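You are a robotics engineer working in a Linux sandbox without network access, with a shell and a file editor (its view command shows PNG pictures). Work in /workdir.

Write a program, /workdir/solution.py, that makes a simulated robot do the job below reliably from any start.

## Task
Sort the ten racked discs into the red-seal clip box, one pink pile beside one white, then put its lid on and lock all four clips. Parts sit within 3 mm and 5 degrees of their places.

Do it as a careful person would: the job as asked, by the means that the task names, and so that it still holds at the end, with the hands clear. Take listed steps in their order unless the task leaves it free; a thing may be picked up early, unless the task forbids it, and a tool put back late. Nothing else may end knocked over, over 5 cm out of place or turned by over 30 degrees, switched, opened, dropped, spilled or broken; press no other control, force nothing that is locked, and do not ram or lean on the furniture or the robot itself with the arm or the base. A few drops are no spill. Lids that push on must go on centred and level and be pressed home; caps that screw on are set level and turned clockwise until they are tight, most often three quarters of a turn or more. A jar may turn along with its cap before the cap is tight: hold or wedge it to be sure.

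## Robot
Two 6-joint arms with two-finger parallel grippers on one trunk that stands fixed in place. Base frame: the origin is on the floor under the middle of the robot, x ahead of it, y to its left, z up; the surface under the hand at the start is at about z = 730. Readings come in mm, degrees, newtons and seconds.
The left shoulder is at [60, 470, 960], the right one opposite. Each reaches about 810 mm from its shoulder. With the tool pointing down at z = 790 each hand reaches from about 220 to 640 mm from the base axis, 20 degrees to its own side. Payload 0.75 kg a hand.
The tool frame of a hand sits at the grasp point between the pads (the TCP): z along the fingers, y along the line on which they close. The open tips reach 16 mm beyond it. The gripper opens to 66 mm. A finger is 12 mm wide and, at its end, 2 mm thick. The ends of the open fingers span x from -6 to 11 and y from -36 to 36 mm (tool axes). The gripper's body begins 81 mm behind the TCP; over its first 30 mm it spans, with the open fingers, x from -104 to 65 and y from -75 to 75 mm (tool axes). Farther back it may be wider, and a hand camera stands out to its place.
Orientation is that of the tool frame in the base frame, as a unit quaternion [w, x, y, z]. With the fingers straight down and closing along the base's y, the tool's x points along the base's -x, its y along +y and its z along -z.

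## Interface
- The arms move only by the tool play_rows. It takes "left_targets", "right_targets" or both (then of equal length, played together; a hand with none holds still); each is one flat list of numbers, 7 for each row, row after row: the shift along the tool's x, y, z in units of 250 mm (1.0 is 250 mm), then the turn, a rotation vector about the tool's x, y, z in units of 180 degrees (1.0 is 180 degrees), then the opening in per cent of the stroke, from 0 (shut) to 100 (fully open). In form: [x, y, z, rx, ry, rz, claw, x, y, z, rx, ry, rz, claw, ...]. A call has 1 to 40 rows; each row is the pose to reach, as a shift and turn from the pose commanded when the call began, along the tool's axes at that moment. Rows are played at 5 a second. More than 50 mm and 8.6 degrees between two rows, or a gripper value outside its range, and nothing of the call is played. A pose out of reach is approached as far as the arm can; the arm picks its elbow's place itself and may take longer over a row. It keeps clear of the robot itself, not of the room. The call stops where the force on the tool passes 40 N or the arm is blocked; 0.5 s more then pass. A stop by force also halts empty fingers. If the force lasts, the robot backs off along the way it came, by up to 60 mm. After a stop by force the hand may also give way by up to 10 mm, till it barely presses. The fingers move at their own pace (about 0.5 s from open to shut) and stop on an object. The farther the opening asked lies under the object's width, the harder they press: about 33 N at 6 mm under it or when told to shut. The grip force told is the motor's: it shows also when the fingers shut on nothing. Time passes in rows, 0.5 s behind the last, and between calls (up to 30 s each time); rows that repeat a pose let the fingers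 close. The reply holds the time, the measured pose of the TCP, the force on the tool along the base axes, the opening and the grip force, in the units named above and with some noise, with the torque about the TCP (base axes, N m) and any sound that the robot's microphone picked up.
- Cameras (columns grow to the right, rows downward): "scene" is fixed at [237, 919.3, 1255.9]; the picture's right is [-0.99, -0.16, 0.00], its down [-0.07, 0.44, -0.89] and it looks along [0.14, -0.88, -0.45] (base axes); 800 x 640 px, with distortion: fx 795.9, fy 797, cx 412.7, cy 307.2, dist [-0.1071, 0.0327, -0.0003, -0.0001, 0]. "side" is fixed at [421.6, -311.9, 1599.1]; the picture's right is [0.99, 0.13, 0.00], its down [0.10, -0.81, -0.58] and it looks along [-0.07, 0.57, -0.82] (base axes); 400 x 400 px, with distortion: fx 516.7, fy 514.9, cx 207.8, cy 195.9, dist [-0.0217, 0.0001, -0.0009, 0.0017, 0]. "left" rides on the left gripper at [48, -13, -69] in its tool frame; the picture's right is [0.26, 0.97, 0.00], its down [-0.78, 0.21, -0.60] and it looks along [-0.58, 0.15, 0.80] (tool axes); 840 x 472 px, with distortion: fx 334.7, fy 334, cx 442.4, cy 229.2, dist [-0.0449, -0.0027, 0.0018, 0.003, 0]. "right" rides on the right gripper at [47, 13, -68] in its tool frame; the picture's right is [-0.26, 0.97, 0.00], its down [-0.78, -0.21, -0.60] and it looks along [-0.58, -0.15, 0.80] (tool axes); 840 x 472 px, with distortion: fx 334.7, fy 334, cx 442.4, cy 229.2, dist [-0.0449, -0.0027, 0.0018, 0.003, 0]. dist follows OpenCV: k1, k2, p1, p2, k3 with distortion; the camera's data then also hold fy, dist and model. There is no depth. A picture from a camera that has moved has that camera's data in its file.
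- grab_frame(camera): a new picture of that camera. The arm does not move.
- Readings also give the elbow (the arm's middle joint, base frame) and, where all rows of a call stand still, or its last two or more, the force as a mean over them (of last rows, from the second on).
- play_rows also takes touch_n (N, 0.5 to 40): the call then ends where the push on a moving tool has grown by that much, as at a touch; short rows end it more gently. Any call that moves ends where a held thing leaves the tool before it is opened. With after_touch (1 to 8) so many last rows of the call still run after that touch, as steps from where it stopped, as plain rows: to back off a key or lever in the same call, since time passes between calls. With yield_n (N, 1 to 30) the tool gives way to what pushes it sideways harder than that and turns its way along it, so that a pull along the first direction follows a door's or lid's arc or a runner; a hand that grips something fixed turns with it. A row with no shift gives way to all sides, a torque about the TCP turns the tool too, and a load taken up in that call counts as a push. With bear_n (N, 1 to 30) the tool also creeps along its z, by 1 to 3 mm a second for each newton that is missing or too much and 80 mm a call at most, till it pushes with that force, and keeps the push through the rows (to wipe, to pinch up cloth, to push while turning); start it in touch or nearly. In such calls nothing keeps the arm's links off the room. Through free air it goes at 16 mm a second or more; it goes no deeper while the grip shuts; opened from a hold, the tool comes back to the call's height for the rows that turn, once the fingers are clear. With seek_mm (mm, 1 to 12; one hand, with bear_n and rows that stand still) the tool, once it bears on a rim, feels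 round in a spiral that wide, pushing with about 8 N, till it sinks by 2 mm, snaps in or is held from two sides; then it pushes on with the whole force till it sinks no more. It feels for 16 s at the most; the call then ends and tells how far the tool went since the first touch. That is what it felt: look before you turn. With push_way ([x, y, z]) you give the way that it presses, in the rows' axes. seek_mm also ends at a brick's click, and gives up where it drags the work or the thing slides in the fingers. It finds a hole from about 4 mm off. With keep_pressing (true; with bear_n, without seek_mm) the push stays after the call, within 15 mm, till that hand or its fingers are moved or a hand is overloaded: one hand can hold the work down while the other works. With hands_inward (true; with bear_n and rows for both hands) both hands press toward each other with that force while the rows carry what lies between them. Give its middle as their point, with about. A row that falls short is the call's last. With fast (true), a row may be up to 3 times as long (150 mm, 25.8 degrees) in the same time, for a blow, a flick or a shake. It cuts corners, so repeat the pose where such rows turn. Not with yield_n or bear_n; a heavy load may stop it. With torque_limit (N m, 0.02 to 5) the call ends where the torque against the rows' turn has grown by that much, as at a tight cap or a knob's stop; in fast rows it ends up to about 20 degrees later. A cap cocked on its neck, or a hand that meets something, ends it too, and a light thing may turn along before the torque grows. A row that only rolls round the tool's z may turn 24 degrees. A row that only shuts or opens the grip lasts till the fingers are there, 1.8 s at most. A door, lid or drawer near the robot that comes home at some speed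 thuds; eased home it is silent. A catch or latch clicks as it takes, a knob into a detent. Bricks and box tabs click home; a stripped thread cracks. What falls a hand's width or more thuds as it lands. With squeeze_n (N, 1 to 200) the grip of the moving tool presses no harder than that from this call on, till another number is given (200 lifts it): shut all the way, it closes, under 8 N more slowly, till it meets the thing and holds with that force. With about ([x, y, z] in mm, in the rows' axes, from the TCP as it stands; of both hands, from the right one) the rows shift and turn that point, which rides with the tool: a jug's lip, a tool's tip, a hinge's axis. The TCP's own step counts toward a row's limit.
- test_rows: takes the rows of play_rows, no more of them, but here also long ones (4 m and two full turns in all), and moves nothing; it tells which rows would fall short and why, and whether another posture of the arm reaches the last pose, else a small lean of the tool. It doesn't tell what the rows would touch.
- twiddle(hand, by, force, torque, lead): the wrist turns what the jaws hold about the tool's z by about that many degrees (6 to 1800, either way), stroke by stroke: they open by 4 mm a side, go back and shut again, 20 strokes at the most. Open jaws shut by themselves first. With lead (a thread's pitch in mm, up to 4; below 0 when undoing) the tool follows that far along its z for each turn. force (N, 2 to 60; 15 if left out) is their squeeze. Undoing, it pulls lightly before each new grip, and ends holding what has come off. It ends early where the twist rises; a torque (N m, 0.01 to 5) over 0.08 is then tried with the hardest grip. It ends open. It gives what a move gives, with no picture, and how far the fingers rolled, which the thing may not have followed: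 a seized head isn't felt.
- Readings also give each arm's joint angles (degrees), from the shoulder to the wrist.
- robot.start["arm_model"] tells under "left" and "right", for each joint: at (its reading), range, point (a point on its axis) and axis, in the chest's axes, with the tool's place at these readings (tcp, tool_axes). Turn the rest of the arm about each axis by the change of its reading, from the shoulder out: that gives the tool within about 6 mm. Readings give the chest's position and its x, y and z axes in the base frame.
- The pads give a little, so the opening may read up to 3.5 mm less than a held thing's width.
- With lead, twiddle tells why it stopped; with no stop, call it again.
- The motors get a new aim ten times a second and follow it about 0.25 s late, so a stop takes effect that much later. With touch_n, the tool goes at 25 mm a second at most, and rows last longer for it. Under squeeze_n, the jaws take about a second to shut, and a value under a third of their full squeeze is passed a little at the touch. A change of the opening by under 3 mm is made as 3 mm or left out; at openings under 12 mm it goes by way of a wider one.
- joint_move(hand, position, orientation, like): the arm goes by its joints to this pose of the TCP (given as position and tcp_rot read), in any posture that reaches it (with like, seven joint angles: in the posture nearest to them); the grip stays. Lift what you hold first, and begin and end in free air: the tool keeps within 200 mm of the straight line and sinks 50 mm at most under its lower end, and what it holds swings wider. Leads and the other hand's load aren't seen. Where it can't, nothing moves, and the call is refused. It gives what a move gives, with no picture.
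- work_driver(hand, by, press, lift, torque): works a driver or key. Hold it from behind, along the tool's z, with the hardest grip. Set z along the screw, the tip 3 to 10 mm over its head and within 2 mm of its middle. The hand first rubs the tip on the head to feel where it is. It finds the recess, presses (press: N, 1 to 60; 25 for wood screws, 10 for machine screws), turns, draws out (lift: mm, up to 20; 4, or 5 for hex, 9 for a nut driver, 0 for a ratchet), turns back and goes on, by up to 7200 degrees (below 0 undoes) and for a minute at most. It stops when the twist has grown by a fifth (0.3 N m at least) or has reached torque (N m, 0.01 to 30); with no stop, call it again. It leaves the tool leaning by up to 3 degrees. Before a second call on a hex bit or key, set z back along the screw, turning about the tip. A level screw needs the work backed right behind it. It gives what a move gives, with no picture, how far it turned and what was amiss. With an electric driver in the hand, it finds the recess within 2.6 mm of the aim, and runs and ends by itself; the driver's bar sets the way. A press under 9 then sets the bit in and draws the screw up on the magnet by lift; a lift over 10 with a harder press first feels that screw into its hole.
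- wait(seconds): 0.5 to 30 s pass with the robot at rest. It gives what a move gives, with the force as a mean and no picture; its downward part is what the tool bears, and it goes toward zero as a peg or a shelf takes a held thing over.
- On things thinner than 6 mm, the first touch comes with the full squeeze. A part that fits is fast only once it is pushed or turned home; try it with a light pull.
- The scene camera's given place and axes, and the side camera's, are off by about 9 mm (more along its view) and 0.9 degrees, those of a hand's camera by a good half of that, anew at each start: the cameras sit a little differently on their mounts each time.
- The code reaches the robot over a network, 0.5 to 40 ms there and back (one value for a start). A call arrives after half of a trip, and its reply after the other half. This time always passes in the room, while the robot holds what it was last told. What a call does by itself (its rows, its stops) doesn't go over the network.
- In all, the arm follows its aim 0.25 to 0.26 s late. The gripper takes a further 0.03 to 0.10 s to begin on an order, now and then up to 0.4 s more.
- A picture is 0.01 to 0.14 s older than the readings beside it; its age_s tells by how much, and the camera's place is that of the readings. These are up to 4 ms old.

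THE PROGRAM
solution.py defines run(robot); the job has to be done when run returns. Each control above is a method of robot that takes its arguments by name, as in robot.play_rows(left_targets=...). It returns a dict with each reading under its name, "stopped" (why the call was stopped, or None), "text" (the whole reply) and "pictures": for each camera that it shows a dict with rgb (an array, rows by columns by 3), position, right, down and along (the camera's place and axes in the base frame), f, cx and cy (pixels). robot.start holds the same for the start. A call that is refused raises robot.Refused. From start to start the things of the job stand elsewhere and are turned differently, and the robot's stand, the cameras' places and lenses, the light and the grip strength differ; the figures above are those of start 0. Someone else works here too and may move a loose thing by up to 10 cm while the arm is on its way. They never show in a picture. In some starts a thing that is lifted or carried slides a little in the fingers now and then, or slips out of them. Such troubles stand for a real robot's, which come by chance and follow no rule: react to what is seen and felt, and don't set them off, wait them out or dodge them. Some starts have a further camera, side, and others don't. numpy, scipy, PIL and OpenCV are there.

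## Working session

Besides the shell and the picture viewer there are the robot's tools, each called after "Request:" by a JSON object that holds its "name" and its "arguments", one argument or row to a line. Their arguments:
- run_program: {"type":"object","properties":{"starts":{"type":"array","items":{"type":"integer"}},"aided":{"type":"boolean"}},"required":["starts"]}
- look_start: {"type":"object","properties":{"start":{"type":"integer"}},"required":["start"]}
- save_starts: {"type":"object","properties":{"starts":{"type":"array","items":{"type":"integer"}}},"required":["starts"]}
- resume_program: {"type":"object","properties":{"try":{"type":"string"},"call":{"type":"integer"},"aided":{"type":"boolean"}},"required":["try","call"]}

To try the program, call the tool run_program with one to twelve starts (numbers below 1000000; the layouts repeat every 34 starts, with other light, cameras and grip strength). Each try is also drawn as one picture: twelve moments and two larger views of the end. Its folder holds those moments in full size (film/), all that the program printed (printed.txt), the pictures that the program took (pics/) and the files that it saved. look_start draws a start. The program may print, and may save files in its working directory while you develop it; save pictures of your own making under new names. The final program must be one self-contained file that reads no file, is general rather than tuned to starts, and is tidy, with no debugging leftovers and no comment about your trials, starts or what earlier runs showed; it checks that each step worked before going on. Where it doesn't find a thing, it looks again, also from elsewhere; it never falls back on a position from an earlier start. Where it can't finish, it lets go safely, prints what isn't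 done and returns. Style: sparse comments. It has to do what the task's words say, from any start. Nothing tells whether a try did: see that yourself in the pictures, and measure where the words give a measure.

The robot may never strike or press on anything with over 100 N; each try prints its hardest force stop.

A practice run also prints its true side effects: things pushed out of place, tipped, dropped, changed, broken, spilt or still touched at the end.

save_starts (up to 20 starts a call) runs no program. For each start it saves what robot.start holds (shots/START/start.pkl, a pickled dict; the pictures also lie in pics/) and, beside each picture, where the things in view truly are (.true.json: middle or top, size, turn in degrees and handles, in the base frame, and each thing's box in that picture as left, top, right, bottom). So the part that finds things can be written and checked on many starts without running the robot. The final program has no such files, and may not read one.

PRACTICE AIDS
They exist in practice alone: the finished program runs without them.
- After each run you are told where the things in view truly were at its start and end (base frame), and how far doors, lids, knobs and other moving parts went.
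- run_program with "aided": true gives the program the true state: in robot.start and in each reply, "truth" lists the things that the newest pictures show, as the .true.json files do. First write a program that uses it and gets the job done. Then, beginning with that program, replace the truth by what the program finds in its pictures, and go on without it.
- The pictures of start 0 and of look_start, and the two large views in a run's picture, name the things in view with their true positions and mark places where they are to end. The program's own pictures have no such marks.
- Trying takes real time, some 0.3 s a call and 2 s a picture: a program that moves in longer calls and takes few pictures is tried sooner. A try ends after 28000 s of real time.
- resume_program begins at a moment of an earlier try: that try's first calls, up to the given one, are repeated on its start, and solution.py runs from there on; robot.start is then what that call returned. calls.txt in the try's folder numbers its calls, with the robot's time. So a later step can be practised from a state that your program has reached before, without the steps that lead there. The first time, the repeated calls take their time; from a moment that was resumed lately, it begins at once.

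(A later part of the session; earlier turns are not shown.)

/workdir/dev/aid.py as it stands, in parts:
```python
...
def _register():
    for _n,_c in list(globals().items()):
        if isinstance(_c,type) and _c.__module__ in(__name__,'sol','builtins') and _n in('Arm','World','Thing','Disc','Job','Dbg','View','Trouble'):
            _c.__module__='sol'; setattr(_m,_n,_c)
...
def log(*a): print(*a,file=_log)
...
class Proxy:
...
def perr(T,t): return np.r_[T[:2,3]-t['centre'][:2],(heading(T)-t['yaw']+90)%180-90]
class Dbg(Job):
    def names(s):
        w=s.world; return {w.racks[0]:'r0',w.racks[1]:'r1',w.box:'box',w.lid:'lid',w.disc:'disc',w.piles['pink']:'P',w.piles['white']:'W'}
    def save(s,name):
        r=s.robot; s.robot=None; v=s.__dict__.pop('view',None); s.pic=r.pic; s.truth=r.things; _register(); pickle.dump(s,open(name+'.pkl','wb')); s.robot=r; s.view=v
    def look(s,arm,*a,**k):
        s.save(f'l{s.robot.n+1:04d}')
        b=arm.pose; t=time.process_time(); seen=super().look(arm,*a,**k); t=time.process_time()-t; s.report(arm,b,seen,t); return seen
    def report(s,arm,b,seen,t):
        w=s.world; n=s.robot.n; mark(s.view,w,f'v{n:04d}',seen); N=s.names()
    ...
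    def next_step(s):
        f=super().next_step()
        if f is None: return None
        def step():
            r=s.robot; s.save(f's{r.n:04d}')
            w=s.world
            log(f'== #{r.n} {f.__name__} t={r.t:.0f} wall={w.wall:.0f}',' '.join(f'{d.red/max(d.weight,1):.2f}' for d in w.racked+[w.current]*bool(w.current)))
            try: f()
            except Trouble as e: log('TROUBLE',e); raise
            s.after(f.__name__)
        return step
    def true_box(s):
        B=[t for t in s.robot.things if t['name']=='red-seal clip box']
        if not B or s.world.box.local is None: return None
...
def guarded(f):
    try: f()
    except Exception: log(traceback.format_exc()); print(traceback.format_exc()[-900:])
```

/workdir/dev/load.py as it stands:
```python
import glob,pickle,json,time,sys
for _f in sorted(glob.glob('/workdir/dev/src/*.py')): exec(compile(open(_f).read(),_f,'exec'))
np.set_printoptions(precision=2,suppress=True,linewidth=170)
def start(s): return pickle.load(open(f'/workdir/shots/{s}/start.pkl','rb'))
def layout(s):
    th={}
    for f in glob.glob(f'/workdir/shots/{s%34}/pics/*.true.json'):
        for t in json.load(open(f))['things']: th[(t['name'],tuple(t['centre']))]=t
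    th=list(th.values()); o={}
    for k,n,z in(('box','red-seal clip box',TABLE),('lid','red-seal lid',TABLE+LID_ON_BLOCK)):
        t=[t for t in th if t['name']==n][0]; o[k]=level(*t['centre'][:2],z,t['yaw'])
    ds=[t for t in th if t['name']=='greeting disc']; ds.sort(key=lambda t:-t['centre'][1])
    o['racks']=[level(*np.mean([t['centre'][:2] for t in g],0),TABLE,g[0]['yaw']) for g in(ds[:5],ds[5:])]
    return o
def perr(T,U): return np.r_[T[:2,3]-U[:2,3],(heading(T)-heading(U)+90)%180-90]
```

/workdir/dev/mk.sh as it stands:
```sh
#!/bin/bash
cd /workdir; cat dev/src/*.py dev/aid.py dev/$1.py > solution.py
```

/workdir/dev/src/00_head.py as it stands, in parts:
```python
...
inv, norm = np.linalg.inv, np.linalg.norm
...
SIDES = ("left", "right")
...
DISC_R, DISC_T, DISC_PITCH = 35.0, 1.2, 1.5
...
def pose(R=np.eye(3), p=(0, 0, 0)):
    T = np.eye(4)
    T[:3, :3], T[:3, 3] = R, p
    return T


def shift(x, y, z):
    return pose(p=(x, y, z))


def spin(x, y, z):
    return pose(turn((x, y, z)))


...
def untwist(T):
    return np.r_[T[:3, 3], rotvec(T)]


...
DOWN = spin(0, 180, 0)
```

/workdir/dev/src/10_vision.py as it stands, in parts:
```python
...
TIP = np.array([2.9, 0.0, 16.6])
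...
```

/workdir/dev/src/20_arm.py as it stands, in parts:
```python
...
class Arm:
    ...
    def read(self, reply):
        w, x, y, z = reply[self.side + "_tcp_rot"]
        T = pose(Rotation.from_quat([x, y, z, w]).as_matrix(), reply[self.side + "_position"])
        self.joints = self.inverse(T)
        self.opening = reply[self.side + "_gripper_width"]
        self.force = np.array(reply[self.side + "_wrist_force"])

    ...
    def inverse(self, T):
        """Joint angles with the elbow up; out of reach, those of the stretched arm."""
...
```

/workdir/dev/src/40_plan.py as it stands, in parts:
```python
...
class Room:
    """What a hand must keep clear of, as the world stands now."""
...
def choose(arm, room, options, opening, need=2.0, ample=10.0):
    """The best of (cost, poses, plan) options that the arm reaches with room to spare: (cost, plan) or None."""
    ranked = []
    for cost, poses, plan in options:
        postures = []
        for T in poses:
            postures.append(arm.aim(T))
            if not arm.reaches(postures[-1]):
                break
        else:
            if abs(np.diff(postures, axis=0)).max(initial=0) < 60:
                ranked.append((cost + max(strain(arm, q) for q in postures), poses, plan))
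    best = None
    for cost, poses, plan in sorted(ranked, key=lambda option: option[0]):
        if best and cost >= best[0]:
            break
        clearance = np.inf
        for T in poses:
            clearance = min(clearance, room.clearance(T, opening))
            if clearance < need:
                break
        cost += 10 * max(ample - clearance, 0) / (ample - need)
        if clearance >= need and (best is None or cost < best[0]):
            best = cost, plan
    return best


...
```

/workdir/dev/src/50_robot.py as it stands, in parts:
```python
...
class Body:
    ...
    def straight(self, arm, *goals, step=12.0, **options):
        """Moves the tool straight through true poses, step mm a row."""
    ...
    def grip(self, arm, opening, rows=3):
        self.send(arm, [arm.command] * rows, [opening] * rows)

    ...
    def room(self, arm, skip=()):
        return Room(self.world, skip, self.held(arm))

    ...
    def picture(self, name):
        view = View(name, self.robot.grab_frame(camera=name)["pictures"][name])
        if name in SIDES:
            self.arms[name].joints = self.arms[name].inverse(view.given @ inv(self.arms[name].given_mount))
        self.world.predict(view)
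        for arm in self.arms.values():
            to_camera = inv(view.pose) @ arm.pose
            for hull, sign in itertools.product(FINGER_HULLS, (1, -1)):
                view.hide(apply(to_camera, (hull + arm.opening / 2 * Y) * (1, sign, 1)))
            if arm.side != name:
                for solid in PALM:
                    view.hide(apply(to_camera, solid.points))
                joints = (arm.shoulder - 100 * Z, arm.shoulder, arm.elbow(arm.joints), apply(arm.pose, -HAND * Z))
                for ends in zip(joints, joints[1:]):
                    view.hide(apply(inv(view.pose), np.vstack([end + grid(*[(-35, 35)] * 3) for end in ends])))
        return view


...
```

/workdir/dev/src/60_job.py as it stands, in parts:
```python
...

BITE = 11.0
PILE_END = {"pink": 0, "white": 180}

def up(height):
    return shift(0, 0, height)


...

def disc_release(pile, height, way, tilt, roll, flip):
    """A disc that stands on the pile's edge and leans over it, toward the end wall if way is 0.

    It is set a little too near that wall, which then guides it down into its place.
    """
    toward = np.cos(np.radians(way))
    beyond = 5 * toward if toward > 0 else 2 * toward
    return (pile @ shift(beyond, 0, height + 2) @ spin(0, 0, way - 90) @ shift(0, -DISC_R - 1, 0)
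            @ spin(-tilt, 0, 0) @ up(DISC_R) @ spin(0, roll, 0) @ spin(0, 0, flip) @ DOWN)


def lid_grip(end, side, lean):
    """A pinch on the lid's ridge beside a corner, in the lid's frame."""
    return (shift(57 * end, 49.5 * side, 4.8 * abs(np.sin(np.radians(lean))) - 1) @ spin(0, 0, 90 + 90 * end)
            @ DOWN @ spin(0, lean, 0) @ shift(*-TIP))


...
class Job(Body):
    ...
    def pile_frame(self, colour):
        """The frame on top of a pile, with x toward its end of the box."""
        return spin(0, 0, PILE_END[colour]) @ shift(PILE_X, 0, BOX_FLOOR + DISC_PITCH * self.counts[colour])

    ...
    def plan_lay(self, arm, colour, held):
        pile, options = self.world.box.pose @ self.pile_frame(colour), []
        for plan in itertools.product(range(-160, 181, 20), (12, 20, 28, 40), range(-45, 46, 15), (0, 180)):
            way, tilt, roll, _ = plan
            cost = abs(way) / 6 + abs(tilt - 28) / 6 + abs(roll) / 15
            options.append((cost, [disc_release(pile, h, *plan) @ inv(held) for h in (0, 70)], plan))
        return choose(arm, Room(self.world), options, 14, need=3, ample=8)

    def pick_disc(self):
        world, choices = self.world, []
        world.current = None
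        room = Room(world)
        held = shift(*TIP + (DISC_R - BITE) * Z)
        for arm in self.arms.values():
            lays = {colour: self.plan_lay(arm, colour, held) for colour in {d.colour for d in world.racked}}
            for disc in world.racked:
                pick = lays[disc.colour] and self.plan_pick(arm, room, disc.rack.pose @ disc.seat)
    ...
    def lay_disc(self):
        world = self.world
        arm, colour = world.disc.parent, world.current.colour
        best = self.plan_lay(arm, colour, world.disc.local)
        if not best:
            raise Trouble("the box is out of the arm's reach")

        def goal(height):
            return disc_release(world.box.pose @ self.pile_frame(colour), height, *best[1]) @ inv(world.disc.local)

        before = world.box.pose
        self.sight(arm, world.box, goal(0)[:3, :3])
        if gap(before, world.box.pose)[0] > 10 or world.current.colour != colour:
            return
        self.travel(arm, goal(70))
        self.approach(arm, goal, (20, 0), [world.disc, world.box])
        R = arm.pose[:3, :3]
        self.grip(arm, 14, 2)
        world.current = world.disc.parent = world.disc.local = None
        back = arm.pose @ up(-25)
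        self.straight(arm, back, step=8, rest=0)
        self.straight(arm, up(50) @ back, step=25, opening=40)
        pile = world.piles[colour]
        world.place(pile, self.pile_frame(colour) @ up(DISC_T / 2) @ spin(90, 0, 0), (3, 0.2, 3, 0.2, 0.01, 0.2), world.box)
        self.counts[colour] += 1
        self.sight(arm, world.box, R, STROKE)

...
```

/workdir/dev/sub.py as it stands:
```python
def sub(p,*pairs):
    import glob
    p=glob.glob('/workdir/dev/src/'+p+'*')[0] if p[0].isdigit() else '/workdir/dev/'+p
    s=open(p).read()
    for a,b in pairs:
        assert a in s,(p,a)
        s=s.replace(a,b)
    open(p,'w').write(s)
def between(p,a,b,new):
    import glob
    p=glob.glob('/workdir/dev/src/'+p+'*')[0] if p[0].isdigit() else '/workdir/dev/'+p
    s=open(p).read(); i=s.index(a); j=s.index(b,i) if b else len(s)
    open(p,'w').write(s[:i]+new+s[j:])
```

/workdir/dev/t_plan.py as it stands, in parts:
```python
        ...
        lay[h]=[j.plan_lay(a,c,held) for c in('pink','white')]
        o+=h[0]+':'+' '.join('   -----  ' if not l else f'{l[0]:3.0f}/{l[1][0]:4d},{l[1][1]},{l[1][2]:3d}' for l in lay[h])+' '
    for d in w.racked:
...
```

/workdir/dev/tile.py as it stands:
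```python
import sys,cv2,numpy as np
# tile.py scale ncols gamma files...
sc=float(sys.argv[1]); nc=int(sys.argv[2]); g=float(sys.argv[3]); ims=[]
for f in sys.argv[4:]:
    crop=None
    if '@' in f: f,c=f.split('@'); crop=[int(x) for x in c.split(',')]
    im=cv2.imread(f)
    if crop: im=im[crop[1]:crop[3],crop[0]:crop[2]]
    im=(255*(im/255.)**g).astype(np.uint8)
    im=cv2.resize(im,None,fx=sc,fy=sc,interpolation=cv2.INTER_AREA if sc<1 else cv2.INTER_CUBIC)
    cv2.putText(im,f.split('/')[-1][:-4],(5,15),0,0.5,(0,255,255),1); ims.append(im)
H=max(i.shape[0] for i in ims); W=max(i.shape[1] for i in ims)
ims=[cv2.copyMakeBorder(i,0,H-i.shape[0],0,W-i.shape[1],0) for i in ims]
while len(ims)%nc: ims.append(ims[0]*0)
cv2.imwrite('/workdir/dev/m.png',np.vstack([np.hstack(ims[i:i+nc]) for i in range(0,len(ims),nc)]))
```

```bash
cd /workdir; cut -c1-230 runs/016_start9/log.txt | sed 's/np.float64//' | head -48; grep -E "true piles|TROUBLE|est piles" runs/016_start9/log.txt | tail -22
```

```text
== #16 survey t=18 wall=530 0.00 0.00 0.00 0.00 0.00 0.00 0.00 0.00 0.00 0.00
  #19 l t0.5 o65.8 corr[0.1 0.2 0.2] 
  #21 l t2.2 o65.8 corr[-9.8 -2.7  0.9] r0:53/71 box:111/128 lid:90/123 Ebox[-8.3 -8.8 -4.8] Elid[-16.2 -21.9  -4.9]
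  #23 l t0.7 o65.8 corr[-3.   0.5  1.5] r0:43/54 box:147/160 lid:59/79 Ebox[-11.4  -8.2  -1.4] Elid[-13.2 -12.3  -1.5]
  #25 l t0.6 o65.8 corr[ 0.5 -0.6 -1.1] r0:56/88 r1:53/69 box:86/94 Ebox[-10.7  -9.5  -0.7]
  #28 r t0.4 o65.5 corr[ 5.3  8.6 -3.4] r0:21/26 r1:48/66 box:60/76 lid:82/113 Ebox[5.4 2.2 1.7] Elid[8.4 6.6 1.6]
  #30 r t0.1 o65.5 corr[-3.6 -0.3  1.8] r0:19/26 r1:24/39 box:107/129 lid:113/160 Ebox[3.1 1.7 1.3] Elid[5.4 4.9 1.2]
  #32 r t0.1 o65.5 corr[-0.3 -1.  -0.2] r0:23/27 r1:62/85 box:89/122 lid:105/138 Ebox[2.3 1.3 1.1] Elid[4.4 4.2 1.1]
  #34 r t0.1 o65.5 corr[ 0.3 -0.4 -0.8] r0:21/26 r1:72/102 box:77/99 lid:102/141 Ebox[2.7 1.8 1.2] Elid[4.7 4.8 1.1]
== #34 pick_disc t=52 wall=602 0.02 0.21 0.21 0.04 0.20 0.20 0.19 0.01 0.00 0.00
  #37 l t0.1 o25.7 corr[-3.4  0.4 -0.1] r0:54/69 lid:67/88 Elid[4.2 5.2 1.2]
  #39 l t0.1 o25.7 corr[-1.2  0.6  0.6] r0:44/57 lid:64/81 disc:29/38 Elid[3.9 5.5 1.2]
  #42 l t0.1 o25.7 corr[-0.6  0.5  0.6] r0:39/54 lid:23/38 disc:23/38 Elid[3.8 5.8 1.2]
  #49 l t0.1 o0.3 corr[-0.6  0.4  0.1] r0:51/73 r1:30/53 box:36/57 disc:20/31 Ebox[1.4 2.3 1.2] held[-0.  -0.3 40.5  0.7]
== #49 lay_disc t=74 wall=602 0.03 0.23 0.20 0.19 0.20 0.19 0.01 0.00 0.00 0.04
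  plan white ((3.8830850239670562), (0, 20, 0, 0))
  #51 l t0.1 o0.3 corr[-0.3  1.1 -0.7] box:113/125 lid:109/160 !disc:8/31 Ebox[1.4 2.9 1.2] Elid[3.5 6.1 1.1] held[-0.  -0.3 40.5  0.7] inbox[-12.3  11.1 155.5] err[-0.1  0.6 -0.5]
  #54 l t0.1 o0.3 corr[-1.4  1.5  0.1] box:51/76 lid:16/31 !disc:9/32 Ebox[1.2 3.1 1.2] Elid[3.3 6.3 1.1] held[-0.  -0.3 40.5  0.7] inbox[-14.7  -0.3  57.2] err[ 0.1 -0.4 -0.8]
  #57 l t0.1 o0.3 corr[-1.1  1.3  0. ] box:35/71 !lid:11/21 !disc:2/31 Ebox[1.1 3.2 1.3] held[-0.  -0.3 40.5  0.7] inbox[-14.5  -0.5  36.6] err[-0.4  0.1 -0.4]
  #65 l t0.1 o66.0 corr[-0.7  0.8  0. ] r1:41/56 box:112/138 lid:96/142 W:31/60 Ebox[1.2 3.2 1.2] Elid[3.4 6.4 1.1]
  true piles [-26.9  -0.    3. ]
  est piles [array([-27.4,   0.3])]
== #65 pick_disc t=93 wall=602 0.03 0.23 0.20 0.19 0.20 0.19 0.01 0.18 0.01
  #67 l t0.1 o26.0 corr[1.1 1.  0. ] r0:41/59 box:40/49 Ebox[2.5 2.9 1.1]
  #71 l t0.1 o26.0 corr[-0.5  0.4  0.4] r0:34/47 !box:7/16 disc:29/38
  #76 l t0.2 o26.0 corr[-0.6  0.3  0. ] r0:36/41 disc:22/38
  #82 l t0.4 o0.3 corr[-0.6  0.3  0. ] r0:30/39 !r1:23/77 box:80/133 disc:29/33 W:34/60 Ebox[2.6 2.8 1.1] held[ 2.7 -0.  40.3  0.2]
== #82 lay_disc t=114 wall=602 0.22 0.21 0.21 0.20 0.19 0.01 0.18 0.01 0.03
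  plan white ((3.58042556681505), (0, 20, 0, 0))
  #84 l t0.1 o0.3 corr[-0.7  1.  -0.2] box:98/127 lid:99/160 disc:16/33 W:23/50 Ebox[2.6 2.8 1. ] Elid[4.4 5.5 0.9] held[ 2.6 -0.  40.3  0.2] inbox[-14.1   8.4 158.5] err[-0.4  0.6 -0.5]
  #87 l t0.2 o0.3 corr[-1.1  1.3  0.1] box:48/77 !lid:14/31 !disc:9/33 W:21/45 Ebox[2.6 2.9 1.1] held[ 2.6 -0.  40.3  0.2] inbox[-14.5  -0.5  59.6] err[-0.3  0.2 -0.4]
  #90 l t0.2 o0.3 corr[-0.8  1.2  0.2] box:37/70 !lid:8/21 disc:17/33 !W:15/46 Ebox[2.7 2.8 1.1] held[ 2.6 -0.  40.3  0.1] inbox[-15.8   0.2  38.6] err[ 0.5  0.1 -0.4]
  #98 l t0.1 o66.0 corr[-0.4  1.1 -0.2] r1:42/56 box:117/140 lid:109/142 W:29/60 Ebox[2.8 2.8 1.1] Elid[4.5 5.5 0.9]
  true piles [-26.9  -0.    3. ] [-34.  -1.   5.]
  est piles [array([-33.5,  -0.7])]
== #98 pick_disc t=134 wall=602 0.22 0.21 0.21 0.20 0.19 0.01 0.18 0.01
  #100 l t0.1 o26.0 corr[-1.6  0.9  0.1] r1:29/55
  #103 l t0.1 o26.0 corr[-1.2  0.7  0.1] r1:37/57 disc:27/38
  #108 l t0.1 o26.0 corr[-0.8  0.6  0.1] r1:39/52 disc:23/38
  #113 l t0.1 o0.3 corr[-0.5  0.6  0.3] r1:31/56 disc:27/32 held[ 1.5 -0.7 40.9  1.3]
== #113 lay_disc t=152 wall=602 0.22 0.21 0.21 0.21 0.20 0.02 0.20 0.00
  plan white ((3.0097519665070513), (0, 20, 0, 0))
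  #115 l t0.1 o0.3 corr[-0.6  1.2 -0.2] box:117/129 lid:104/145 disc:15/32 !W:19/47 Ebox[2.7 2.6 1.1] Elid[4.5 5.6 0.9] held[ 1.5 -0.8 41.   1.3] inbox[-11.5   9.1 158.2] err[0.1 0.7 0.2]
  #120 l t0.2 o0.3 corr[-1.2  1.4  0.2] box:46/77 lid:19/33 !disc:5/32 W:21/37 Ebox[2.6 2.6 1.1] Elid[4.5 5.5 0.9] held[ 1.5 -0.8 41.   1.3] inbox[-14.5  -0.1  59.8] err[ 0.4 -0.2  0.8]
  #125 l t0.2 o0.3 corr[-1.2  1.1  0.4] box:39/70 !lid:6/23 !disc:12/32 W:22/44 Ebox[2.7 2.6 1.1] held[ 1.5 -0.8 41.   1.3] inbox[-14.7   1.   40.5] err[ 0.1 -0.5  0.5]
  #133 l t0.1 o66.0 corr[-0.8  1.   0. ] r1:48/66 box:112/139 lid:105/142 W:30/60 Ebox[2.7 2.5 1.1] Elid[4.6 5.5 0.9]
  true piles [-27.7  -0.7   3. ] [-34.  -1.   5.] [-33.9   1.8   6. ]
  est piles [array([-34.8,   0.1])]
  true piles [-27.7  -0.7   3. ] [-34.8  -1.7   5. ] [-35.3   1.9   6. ] [-34.9  -4.5   7. ] [35.4 -0.4  4. ]T179 [34.7  0.3  5. ]T179
  est piles [array([35.2, -0.9]), array([-34.6,  -4.2])]
  true piles [-27.   -1.4   3. ] [-34.1  -2.5   5. ] [-35.3   1.9   6. ] [-35.7  -5.2   7. ] [36.1 -1.2  4. ]T179 [34.6 -1.1  5. ]T179 [33.9 -1.8  7. ]T179
  est piles [array([35.1, -1.8]), array([-34.8,  -4.2])]
  true piles [-27.   -1.4   3. ] [-34.1  -2.5   5. ] [-35.3   1.9   6. ] [-35.7  -5.2   7. ] [36.1 -1.2  4. ]T179 [34.6 -1.1  5. ]T179 [33.9 -1.8  7. ]T179 [35.4 -0.4  8. ]T179
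  est piles [array([34.6, -1.5]), array([-34.8,  -4.3])]
  true piles [-27.   -1.4   3. ] [-34.1  -2.5   4. ] [-35.3   1.9   6. ] [-35.7  -5.2   7. ] [36.1 -1.2  4. ]T179 [34.6 -1.1  5. ]T179 [33.9 -1.8  7. ]T179 [35.4 -0.4  8. ]T179 [34.  -0.4  9. ]T179
  est piles [array([35.3, -1.4]), array([-34.9,  -4.3])]
  true piles [-27.   -1.4   3. ] [-34.1  -2.5   4. ] [-35.3   1.9   6. ] [-35.7  -5.2   7. ] [36.1 -1.2  4. ]T179 [34.6 -1.1  5. ]T179 [33.9 -1.8  7. ]T179 [35.4 -0.4  8. ]T179 [34.  -0.4  9. ]T179 [34.7  0.3 11. ]T179
  est piles [array([35.4, -1.8]), array([-35. ,  -4.4])]
TROUBLE the fingers missed the lid's ridge
TROUBLE the lid is not where it was
TROUBLE not everything was found on the table
TROUBLE not everything was found on the table
TROUBLE not everything was found on the table
TROUBLE not everything was found on the table
TROUBLE not everything was found on the table
TROUBLE not everything was found on the table
TROUBLE not everything was found on the table
TROUBLE not everything was found on the table
TROUBLE not everything was found on the table
TROUBLE not everything was found on the table
```

```bash
cd /workdir; R=runs/016_start9; cut -c1-230 $R/log.txt | sed 's/np.float64//' | sed -n 49,66p; grep -n "pick_lid" $R/log.txt | head; grep -A12 -m1 "pick_lid" $R/log.txt | cut -c1-200
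cat > dev/rep.py <<'EOF'
import os,tempfile
exec(open('/workdir/dev/load.py').read())
_d=os.getcwd(); os.chdir(tempfile.mkdtemp()); exec(open('/workdir/dev/aid.py').read()); os.chdir(_d); _register()
class Replay:
    def __init__(s,run,j): s.files=sorted(f for f in glob.glob(run+'/pics/*.png') if '/000_' not in f); s.pic=j.pic; s.n=0; s.things=j.truth
    def grab_frame(s,camera):
        f=s.files[s.pic]; s.pic+=1; assert camera in f,f
        p=json.load(open(f[:-3]+'json')); p['rgb']=cv2.imread(f)[:,:,::-1]; s.file=f
        return {'pictures':{camera:p}}
def at(run,n):
    run=glob.glob(f'/workdir/runs/{run:03d}_*')[0]; j=pickle.load(open(f'{run}/l{n:04d}.pkl','rb')); j.robot=Replay(run,j)
    side=j.robot.files[j.pic].split('_')[-1][:-4]
    return j,j.arms.get(side)
def looks(run): return [int(f[-8:-4]) for f in sorted(glob.glob(f'/workdir/runs/{run:03d}_*/l[0-9]*.pkl'))]
EOF
cat > dev/t1.py <<'EOF'
exec(open('/workdir/dev/rep.py').read())
np.set_printoptions(precision=2)
for n in looks(16)[8:26]:
    j,a=at(16,n); q=a.joints.copy(); T=a.pose; v=j.picture(a.side); print(n,a.joints-q,untwist(inv(T)@a.pose))
EOF
python dev/t1.py
```

```text
== #133 pick_disc t=176 wall=602 0.22 0.21 0.21 0.21 0.20 0.02 0.20
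  #135 l t0.1 o26.0 corr[-1.4  0.4  0.6] r1:32/38
  #138 l t0.1 o26.0 corr[-0.8  0.5  0.3] r1:32/43 disc:29/38
  #142 l t0.1 o26.0 corr[-0.7  0.7  0.3] r1:21/43 disc:26/38
  #149 l t0.1 o0.3 corr[-1.1  0.7  0.1] r1:29/35 disc:29/33 held[ 3.2 -0.  41.6  0.2]
== #149 lay_disc t=195 wall=602 0.22 0.21 0.21 0.21 0.20 0.19 0.02
  plan white ((2.9775688891661645), (0, 20, 0, 0))
  #151 l t0.1 o0.3 corr[-0.7  1.3  0. ] box:115/127 lid:115/160 disc:17/33 !W:16/48 Ebox[2.8 2.3 1.1] Elid[4.7 5.4 1. ] held[ 3.1 -0.  41.6  0.2] inbox[-15.4   8.4 160.2] err[ 0.5  1.2 -0.8]
  #156 l t0.2 o0.3 corr[-1.   1.2 -0. ] box:49/78 !lid:14/33 !disc:11/33 W:19/36 Ebox[2.8 2.1 1.1] held[ 3.1 -0.  41.6  0.2] inbox[-15.2  -1.4  61.8] err[-0.3 -0.  -0.2]
  #159 l t0.1 o0.3 corr[-1.3  1.2 -0.1] box:40/69 !lid:10/22 !disc:12/33 W:23/43 Ebox[2.8 2.2 1.1] held[ 3.1 -0.  41.6  0.2] inbox[-14.5  -0.5  42.4] err[-0.3  0.2 -0.6]
  #167 l t0.1 o66.0 corr[-0.9  0.8  0. ] r1:51/67 box:110/139 lid:95/142 !W:23/60 Ebox[2.9 2.1 1.1] Elid[4.9 5.3 1. ]
  true piles [-27.7  -0.7   3. ] [-34.  -1.   5.] [-33.9   1.8   6. ] [-34.3  -5.3   7. ]
  est piles [array([-35.3,   0. ])]
== #167 pick_disc t=217 wall=602 0.22 0.21 0.21 0.21 0.20 0.19
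  #169 l t0.1 o26.0 corr[-0.8  0.4 -0.1] r0:45/62 !r1:14/18 box:31/42 lid:16/20 Ebox[2.9 2.2 1.1] Elid[4.9 5.4 1. ]
  #174 l t0.1 o26.0 corr[-0.8  0.6  0.3] r0:38/52 !box:10/23 lid:17/24 disc:28/38 Elid[4.9 5.4 1. ]
  #178 l t0.1 o26.0 corr[-0.6  0.3  0.3] r0:27/37 !box:7/10 !lid:7/10 disc:24/38
  #185 l t0.4 o0.3 corr[-0.8  0.5  0.3] r0:34/62 !r1:29/77 box:60/111 !disc:13/32 W:21/32 Ebox[2.9 2.4 1.1] held[ 2.7  0.  41.3  0. ]
140:== #365 pick_lid t=452 wall=602 
145:== #379 pick_lid t=470 wall=602 
== #365 pick_lid t=452 wall=602 
  #367 l t0.1 o29.9 corr[-0.8  0.8 -0.5] box:42/61 lid:69/96 !P:5/11 W:16/30 Ebox[4.  3.2 1.4] Elid[6.1 7.1 1. ]
  #371 l t0.2 o29.9 corr[-1.3  1.5 -0.1] r1:17/26 !box:10/38 lid:69/118 P:30/51 W:22/41 Elid[5.8 7.5 1.1]
  #374 l t0.3 o29.9 corr[-1.   0.8 -0.3] !r1:7/26 !box:8/27 lid:52/114 !P:16/40 !W:12/35 Elid[5.7 7.7 1.1]
TROUBLE the fingers missed the lid's ridge
== #379 pick_lid t=470 wall=602 
  #381 l t0.3 o29.9 corr[-0.4  0.5  0.2] box:44/58 !lid:1/96 !W:13/31 Ebox[4.5 2.5 1.5]
  #383 l t0.3 o29.9 corr[-0.2  0.2  0. ] r1:33/47 !lid:5/146
  #385 l t0.4 o29.9 corr[-0.1  1.8 -0.3] r0:34/51 r1:57/87 box:27/32 !lid:4/159 !W:7/26 Ebox[4.5 2.7 1.5]
  #387 l t0.3 o29.9 corr[ 0.2 -0.6  1.2] r0:28/32 box:42/48 !lid:1/136 W:12/17 Ebox[4.6 3.1 1.5]
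TROUBLE the lid is not where it was
== #387 survey t=489 wall=602 
  #389 l t0.6 o66.0 corr[ 0.2  0.5 -0.2] r0:62/104 r1:36/43 box:99/127 P:42/56 W:28/60 Ebox[4.5 3.  1.5]
37 [ 0.01 -0.21  0.18  0.01 -0.01  0.01] [ 0.68 -0.45 -0.53 -0.03 -0.03  0.  ]
39 [-0.01 -0.22  0.23 -0.02 -0.15  0.06] [ 0.41 -0.46 -0.4  -0.07 -0.12  0.05]
42 [-0.02 -0.15  0.15  0.1  -0.05 -0.08] [ 0.51 -0.24 -0.36 -0.08  0.01  0.02]
49 [ 0.03 -0.16  0.28  0.05 -0.21  0.06] [ 0.82 -0.27  0.24 -0.1  -0.05  0.07]
51 [-0.05 -0.53  0.91  0.05 -0.53 -0.09] [ 0.26 -1.72  0.27 -0.17  0.    0.01]
54 [-0.03 -0.52  0.94  0.06 -0.58 -0.03] [ 0.23 -1.48  0.32 -0.17  0.04 -0.03]
57 [-0.04 -0.51  0.95  0.1  -0.65 -0.03] [ 0.23 -1.34  0.49 -0.21  0.08 -0.01]
65 [-0.11 -0.48  0.84  0.17 -0.49 -0.19] [ 0.16 -1.61  0.34 -0.19  0.14 -0.04]
67 [ 0.01 -0.13  0.19  0.03 -0.17 -0.04] [ 0.35 -0.18 -0.08 -0.1  -0.05 -0.04]
71 [-0.03 -0.23  0.33  0.15 -0.23 -0.09] [ 0.71 -0.56 -0.25 -0.17  0.02  0.02]
76 [-0.03 -0.14  0.27  0.09 -0.24 -0.11] [ 0.4  -0.42  0.03 -0.14 -0.02 -0.03]
82 [  7.39  71.38 -82.64 -22.64  13.    96.75] [-183.57  284.89  -66.35   -7.18  -22.52   95.15]
84 [  6.    76.71 -95.44 -24.17  24.67 109.17] [-187.14  271.51  -85.43   -5.31  -25.01  112.82]
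87 [ 35.28 -30.68  39.63   3.15 -28.95 -29.88] [ 279.45 -107.16  -27.78  -18.09  -11.59  -64.14]
90 [  6.54  76.81 -96.76 -23.76  26.05 115.42] [-180.55  271.99  -90.18   -6.36  -24.54  118.77]
98 [  6.54  76.84 -95.68 -23.98  25.11 113.99] [-182.57  273.45  -85.3    -6.08  -25.    117.04]
100 [  -0.21  -35.82  -13.07  -34.71   37.59 -205.89] [  66.62 -189.49 -415.57  -25.88  -40.76  167.36]
103 [  -0.06  -38.58  -16.67  -34.81   44.13 -206.51] [  60.32 -188.4  -460.07  -25.82  -41.26  166.85]
```

```bash
cd /workdir; R=runs/016_start9; ls $R/pics | wc -l; python dev/tile.py 0.75 3 1 $R/v0159.jpg $R/v0167.jpg $R/v0365.jpg $R/v0367.jpg $R/v0371.jpg $R/v0374.jpg $R/v0381.jpg $R/v0385.jpg $R/v0389.jpg; sed -n 372,381p $R/calls.txt; grep -n -i "lid" dev/e4.py | head -20
```

```text
690
372 460.9 s play_rows
373 462.0 s play_rows
374 462.1 s grab_frame
375 463.5 s play_rows
376 465.0 s play_rows
377 466.6 s play_rows
378 467.9 s play_rows
379 469.7 s play_rows
380 472.0 s play_rows
381 472.0 s grab_frame
5:    L=w.lid.pose
12:        G=pinch(w.lid.pose,sx,sy,flip,z); b.straight(arm,G); b.nudge(arm,G); b.look(arm,None,f'l{z}')
13:    L=w.lid.pose; G=pinch(L,sx,sy,flip,-1.0); b.straight(arm,G,4); b.nudge(arm,G); print('err',untwist(inv(G)@arm.tool),arm.force)
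19:    H=arm.mount@T; w.lid.pose=arm.tool@H; mark(v,w,'h0'); b.extra=H; robot.grab_frame(camera='scene'); dump(b,'held')
```

View /workdir/dev/m.png

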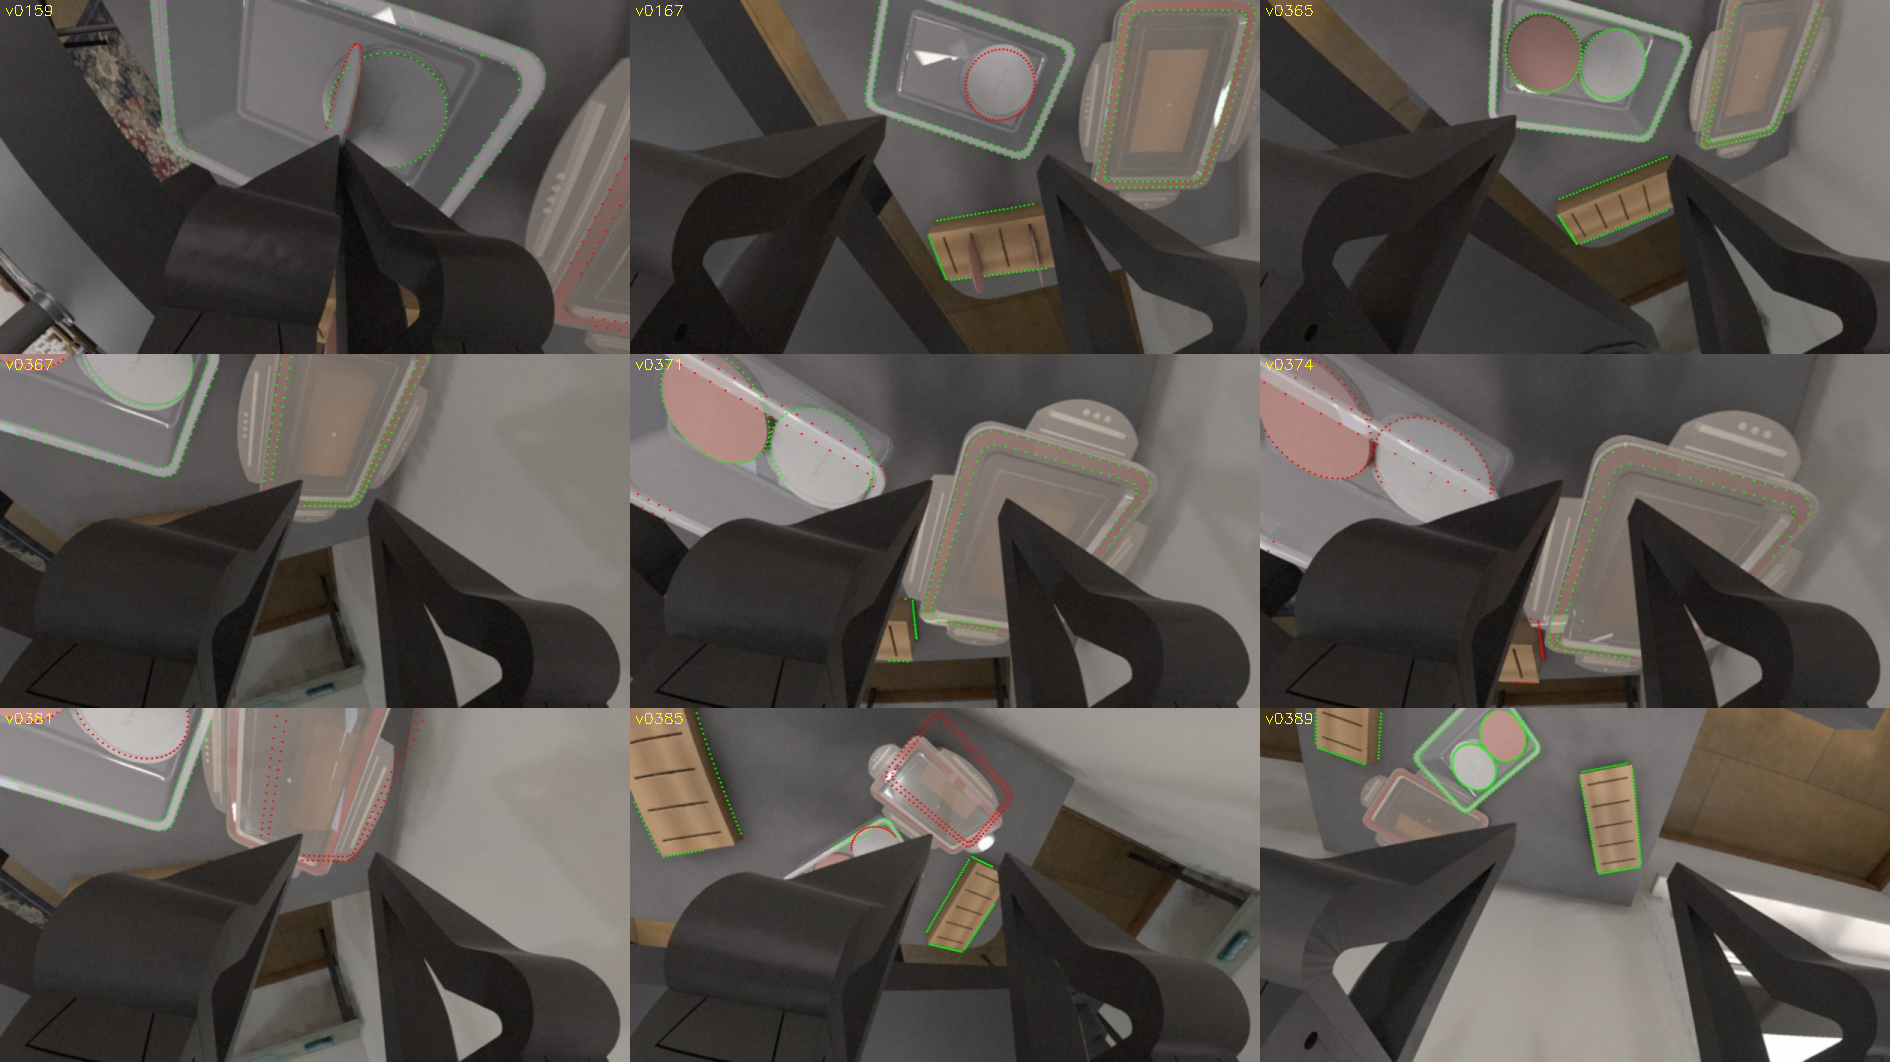

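```bash
cd /workdir; python - <<'EOF'
exec(open('/workdir/dev/sub.py').read())
sub('rep.py',("s.files=sorted(f for f in glob.glob(run+'/pics/*.png') if '/000_' not in f)","s.files=sorted((f for f in glob.glob(run+'/pics/*.png') if '/000_' not in f),key=lambda f:int(f.split('/')[-1].split('_')[0]))"))
sub('50',("""        if name in SIDES:
            self.arms[name].joints = self.arms[name].inverse(view.given @ inv(self.arms[name].given_mount))
""",""))
between('60','def disc_release','def lid_grip','''def leaning(pile, way, tilt):
    """The frame at the top of a disc that stands on the pile's edge, by the end wall if way is 0.

    Its z runs down the disc, and its y out of the upper face.
    """
    return pile @ spin(0, 0, way) @ shift(DISC_R - 0.8, 0, 0) @ spin(0, -tilt, 0) @ up(2 * DISC_R) @ spin(0, 0, -90) @ DOWN


def disc_release(pile, height, way, tilt, flip):
    return (pile @ shift(-0.15 * height, 0, height + 1.5) @ inv(pile)
            @ leaning(pile, way, tilt) @ up(DISC_R) @ spin(0, 0, flip))


def letting_down(pile, slope, way, tilt, flip):
    """The tool's pose, opened to LOWERING, at which the disc's top rests on the lower finger at this slope."""
    top = pose(leaning(pile, way, tilt)[:3, :3], leaning(pile, way, 90 - slope)[:3, 3])
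    return top @ shift(0, LOWERING / 2, 8) @ spin(0, 0, flip) @ shift(*-TIP)


''')
sub('60',("BITE = 11.0\n","BITE, LOWERING = 11.0, 28.0\n"))
between('60','''        for plan in itertools.product(range(-160''','''    def pick_disc''','''        for plan in itertools.product((0, -15, 15, -30, 30), range(0, 41, 8), (0, 180)):
            poses = [disc_release(pile, h, *plan) @ inv(held) for h in (70, 0)] + [letting_down(pile, 16, *plan)]
            options.append((abs(plan[0]) / 3 + abs(plan[1] - 26) / 6, poses, plan))
        return choose(arm, Room(self.world), options, (2, 2, LOWERING), need=2, ample=7)

''')
between('60','''        self.grip(arm, 14, 2)''','''        pile = world.piles[colour]''','''        self.grip(arm, 9, 2)
        world.current = world.disc.parent = world.disc.local = None
        pile = world.box.pose @ self.pile_frame(colour)
        rise = DISC_PITCH * (max(self.counts.values()) - self.counts[colour])
        slopes = np.linspace(74 - best[1][1], np.degrees(np.arcsin((13 + rise) / (2 * DISC_R))), 6)
        self.straight(arm, *[letting_down(pile, slope, *best[1]) for slope in slopes], step=6, opening=LOWERING)
        back = arm.pose @ up(-14)
        self.straight(arm, back, step=5, rest=0)
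        self.straight(arm, up(60) @ back, step=20)
''')
sub('40',("""        for T in poses:
            clearance = min(clearance, room.clearance(T, opening))""","""        for T, width in zip(poses, np.broadcast_to(opening, len(poses))):
            clearance = min(clearance, room.clearance(T, width))"""))
EOF
sed -i 's/{l\[1\]\[0\]:4d},{l\[1\]\[1\]},{l\[1\]\[2\]:3d}/{l[1][0]:3d},{l[1][1]:2d}/' dev/t_plan.py; python dev/t_plan.py | cut -c1-98
python - <<'EOF'
exec(open('/workdir/dev/load.py').read())
P=np.eye(4)
for T in (disc_release(P,0,0,24,0),letting_down(P,50,0,24,0)@shift(*TIP),letting_down(P,12,0,24,0)@shift(*TIP)): print(T[:3])
EOF
```

```text
 0 l:  3/  0,24   2/  0,24 r:   -----      -----   l5  l4  l4  l4  l5  l4  l5  l5  l7  l8   lid (9
 1 l:  3/  0,16   3/  0,16 r:  2/  0,24    -----   l6  l6  l6  l6  l5  l9  l10 l12 l17 !r   lid (8
 2 l:  2/  0,24   3/  0,16 r:   -----      -----   l5  l5  l5  l5  l5  !r  !r  !r  !r  !r   lid (7
 3 l:  4/  0,16   3/  0,24 r:   -----      -----   l6  l6  l6  l6  l6  l7  l8  l8  l10 l11  lid (7
 4 l:  3/  0,24   2/  0,24 r: 10/  0, 8   3/  0,24 l5  l5  l5  l5  l5  l6  l6  l8  l8  l9   lid (8
 5 l:  3/  0,24   2/  0,24 r:   -----     6/  0,32 l5  l5  l5  l5  l5  l5  l5  l5  l6  l6   lid (8
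 6 l:  3/  0,24   6/  0, 8 r:   -----      -----   l8  l8  l8  l8  l8  l9  l10 l11 l13 l32  lid (7
 7 l:  3/  0,24   3/  0,24 r:   -----     9/  0,32 l6  l5  l5  l5  l5  l7  l8  l9  l9  l13  lid (8
 8 l:  4/  0,16   4/  0,16 r:  4/  0,16   2/  0,24 l6  l6  l6  l6  l7  r5  r5  r5  r5  r5   lid (7
 9 l:  5/  0,16   2/  0,24 r:   -----      -----   l6  l6  l6  l7  l7  l14 l8  l8  l10 l11  lid (7
10 l:  3/  0,24   5/  0,16 r:   -----      -----   l7  l7  l7  l7  l7  l9  l9  l10 l12 l12  lid (7
11 l:  2/  0,24   3/  0,24 r:  3/  0,24  22/-15, 8 l5  l5  l5  l5  l5  l14 r25 r25 r26 r28  lid (1
12 l:  3/  0,24   3/  0,24 r: 17/  0,32    -----   l5  l5  l5  l5  l5  l6  l7  l8  l8  l9   lid (7
13 l:  3/  0,24   3/  0,24 r:   -----      -----   l5  l5  l5  l5  l5  l6  l7  l7  l8  l10  lid (8
14 l:  2/  0,24   2/  0,24 r:  3/  0,24   7/  0, 8 l4  l4  l4  l4  l4  l6  l7  l7  r8  r8   lid (8
15 l:  3/  0,24   6/  0, 8 r:   -----      -----   l8  l8  l8  l8  l8  l8  l9  l9  l10 l11  lid (8
16 l:  3/  0,24   6/  0, 8 r:  3/  0,24   4/  0,24 l9  l9  l9  l9  l9  r6  r6  r6  r6  r6   lid (7
17 l:  4/  0,16   3/  0,24 r:   -----      -----   l6  l6  l6  l6  l6  l5  l6  l6  l6  l7   lid (8
18 l:  2/  0,24   3/  0,24 r:   -----      -----   l5  l5  l5  l5  l5  l9  l18 !r  !r  !r   lid (8
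19 l:  3/  0,24   3/  0,24 r:  2/  0,24  11/  0, 8 !   l5  l5  l5  l5  r12 r12 r12 r12 r12  lid (7
20 l:  4/  0,16   3/  0,24 r:   -----      -----   l6  l6  l6  l6  l6  l6  l6  l7  l7  l8   lid (7
21 l:  3/  0,24   4/  0,16 r:  5/  0,24   9/  0, 8 l6  l6  l6  l6  l6  l9  l9  l9  l9  l9   lid (6
22 l:  3/  0,24   2/  0,24 r:   -----      -----   l5  l5  l5  l5  l5  l6  l7  l7  l8  l11  lid (9
23 l:  3/  0,24   3/  0,24 r:   -----      -----   l6  l6  l6  l6  l5  l6  l6  l7  l7  l9   lid (9
24 l:  4/  0,16   2/  0,24 r:  7/  0, 8   2/  0,24 l5  l6  l6  l6  l6  l7  l8  l8  r9  r9   lid (9
25 l:  3/  0,24   6/  0, 8 r:   -----      -----   l7  l7  l8  l8  l8  l7  l8  l8  l9  l10  lid (7
26 l:  2/  0,24   5/  0, 8 r:   -----      -----   l7  l7  l7  l7  l7  l9  l9  l10 l12 l14  lid (7
27 l:  2/  0,24   3/  0,16 r:   -----     7/  0,32 l6  l6  l6  l6  l7  l10 !r  !r  !r  !r   lid (9
28 l:  2/  0,24   6/  0, 8 r:  3/  0,24   5/  0, 8 l9  l9  l9  l9  l9  r7  r7  r7  r7  r7   lid (1
29 l:  2/  0,24   2/  0,24 r:   -----      -----   l5  l5  l5  l4  l5  !r  !r  !r  !r  !r   lid (8
30 l:  3/  0,16   2/  0,24 r:   -----      -----   l6  l6  l6  l6  l6  l7  l9  l9  l11 l24  lid (8
31 l:  3/  0,24   2/  0,24 r:   -----      -----   l5  l5  l5  l5  l5  l5  l5  l5  l5  l5   lid (8
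32 l:  3/  0,24   2/  0,24 r: 15/  0, 8   2/  0,24 l4  l4  l5  l5  l5  l6  l6  l8  l8  l9   lid (8
33 l:  2/  0,24   4/  0,16 r: 13/  0,32    -----   l6  l6  l6  l6  l6  l9  l7  l7  l7  l8   lid (6
[[-0.    0.91  0.41 19.96]
 [ 1.    0.   -0.   -0.  ]
 [-0.    0.41 -0.91 33.47]]
[[-0.    0.91  0.41  5.25]
 [ 1.    0.   -0.    0.  ]
 [-0.    0.41 -0.91 52.01]]
[[ -0.     0.91   0.41 -18.23]
 [  1.     0.    -0.     0.  ]
 [ -0.     0.41  -0.91  12.94]]
```

```bash
cd /workdir; python - <<'EOF'
exec(open('/workdir/dev/sub.py').read())
sub('aid.py',("            except Trouble as e: log('TROUBLE',e); raise\n","""            except Trouble as e:
                log('TROUBLE',e); s.nt=getattr(s,'nt',0)+1
                if s.nt>=s.most: raise Done()
                raise
"""),("class Dbg(Job):\n","class Done(Exception): pass\nclass Dbg(Job):\n    most=4; stop_at=None\n"),
("        if f is None: return None\n","        if f is None: return None\n        if f.__name__==s.stop_at: s.save(f's{s.robot.n:04d}'); log('stop',s.robot.n); raise Done()\n"),
("    try: f()\n    except Exception","    try: f()\n    except Done: pass\n    except Exception"))
EOF
cat > dev/discs.py <<'EOF'
def run(robot):
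    j=Dbg(Proxy(robot)); j.stop_at='pick_lid'; guarded(j.work)
EOF
dev/mk.sh discs; rm -rf runs/016*/l0[4-9]*.pkl
```

```text
(no output)
```

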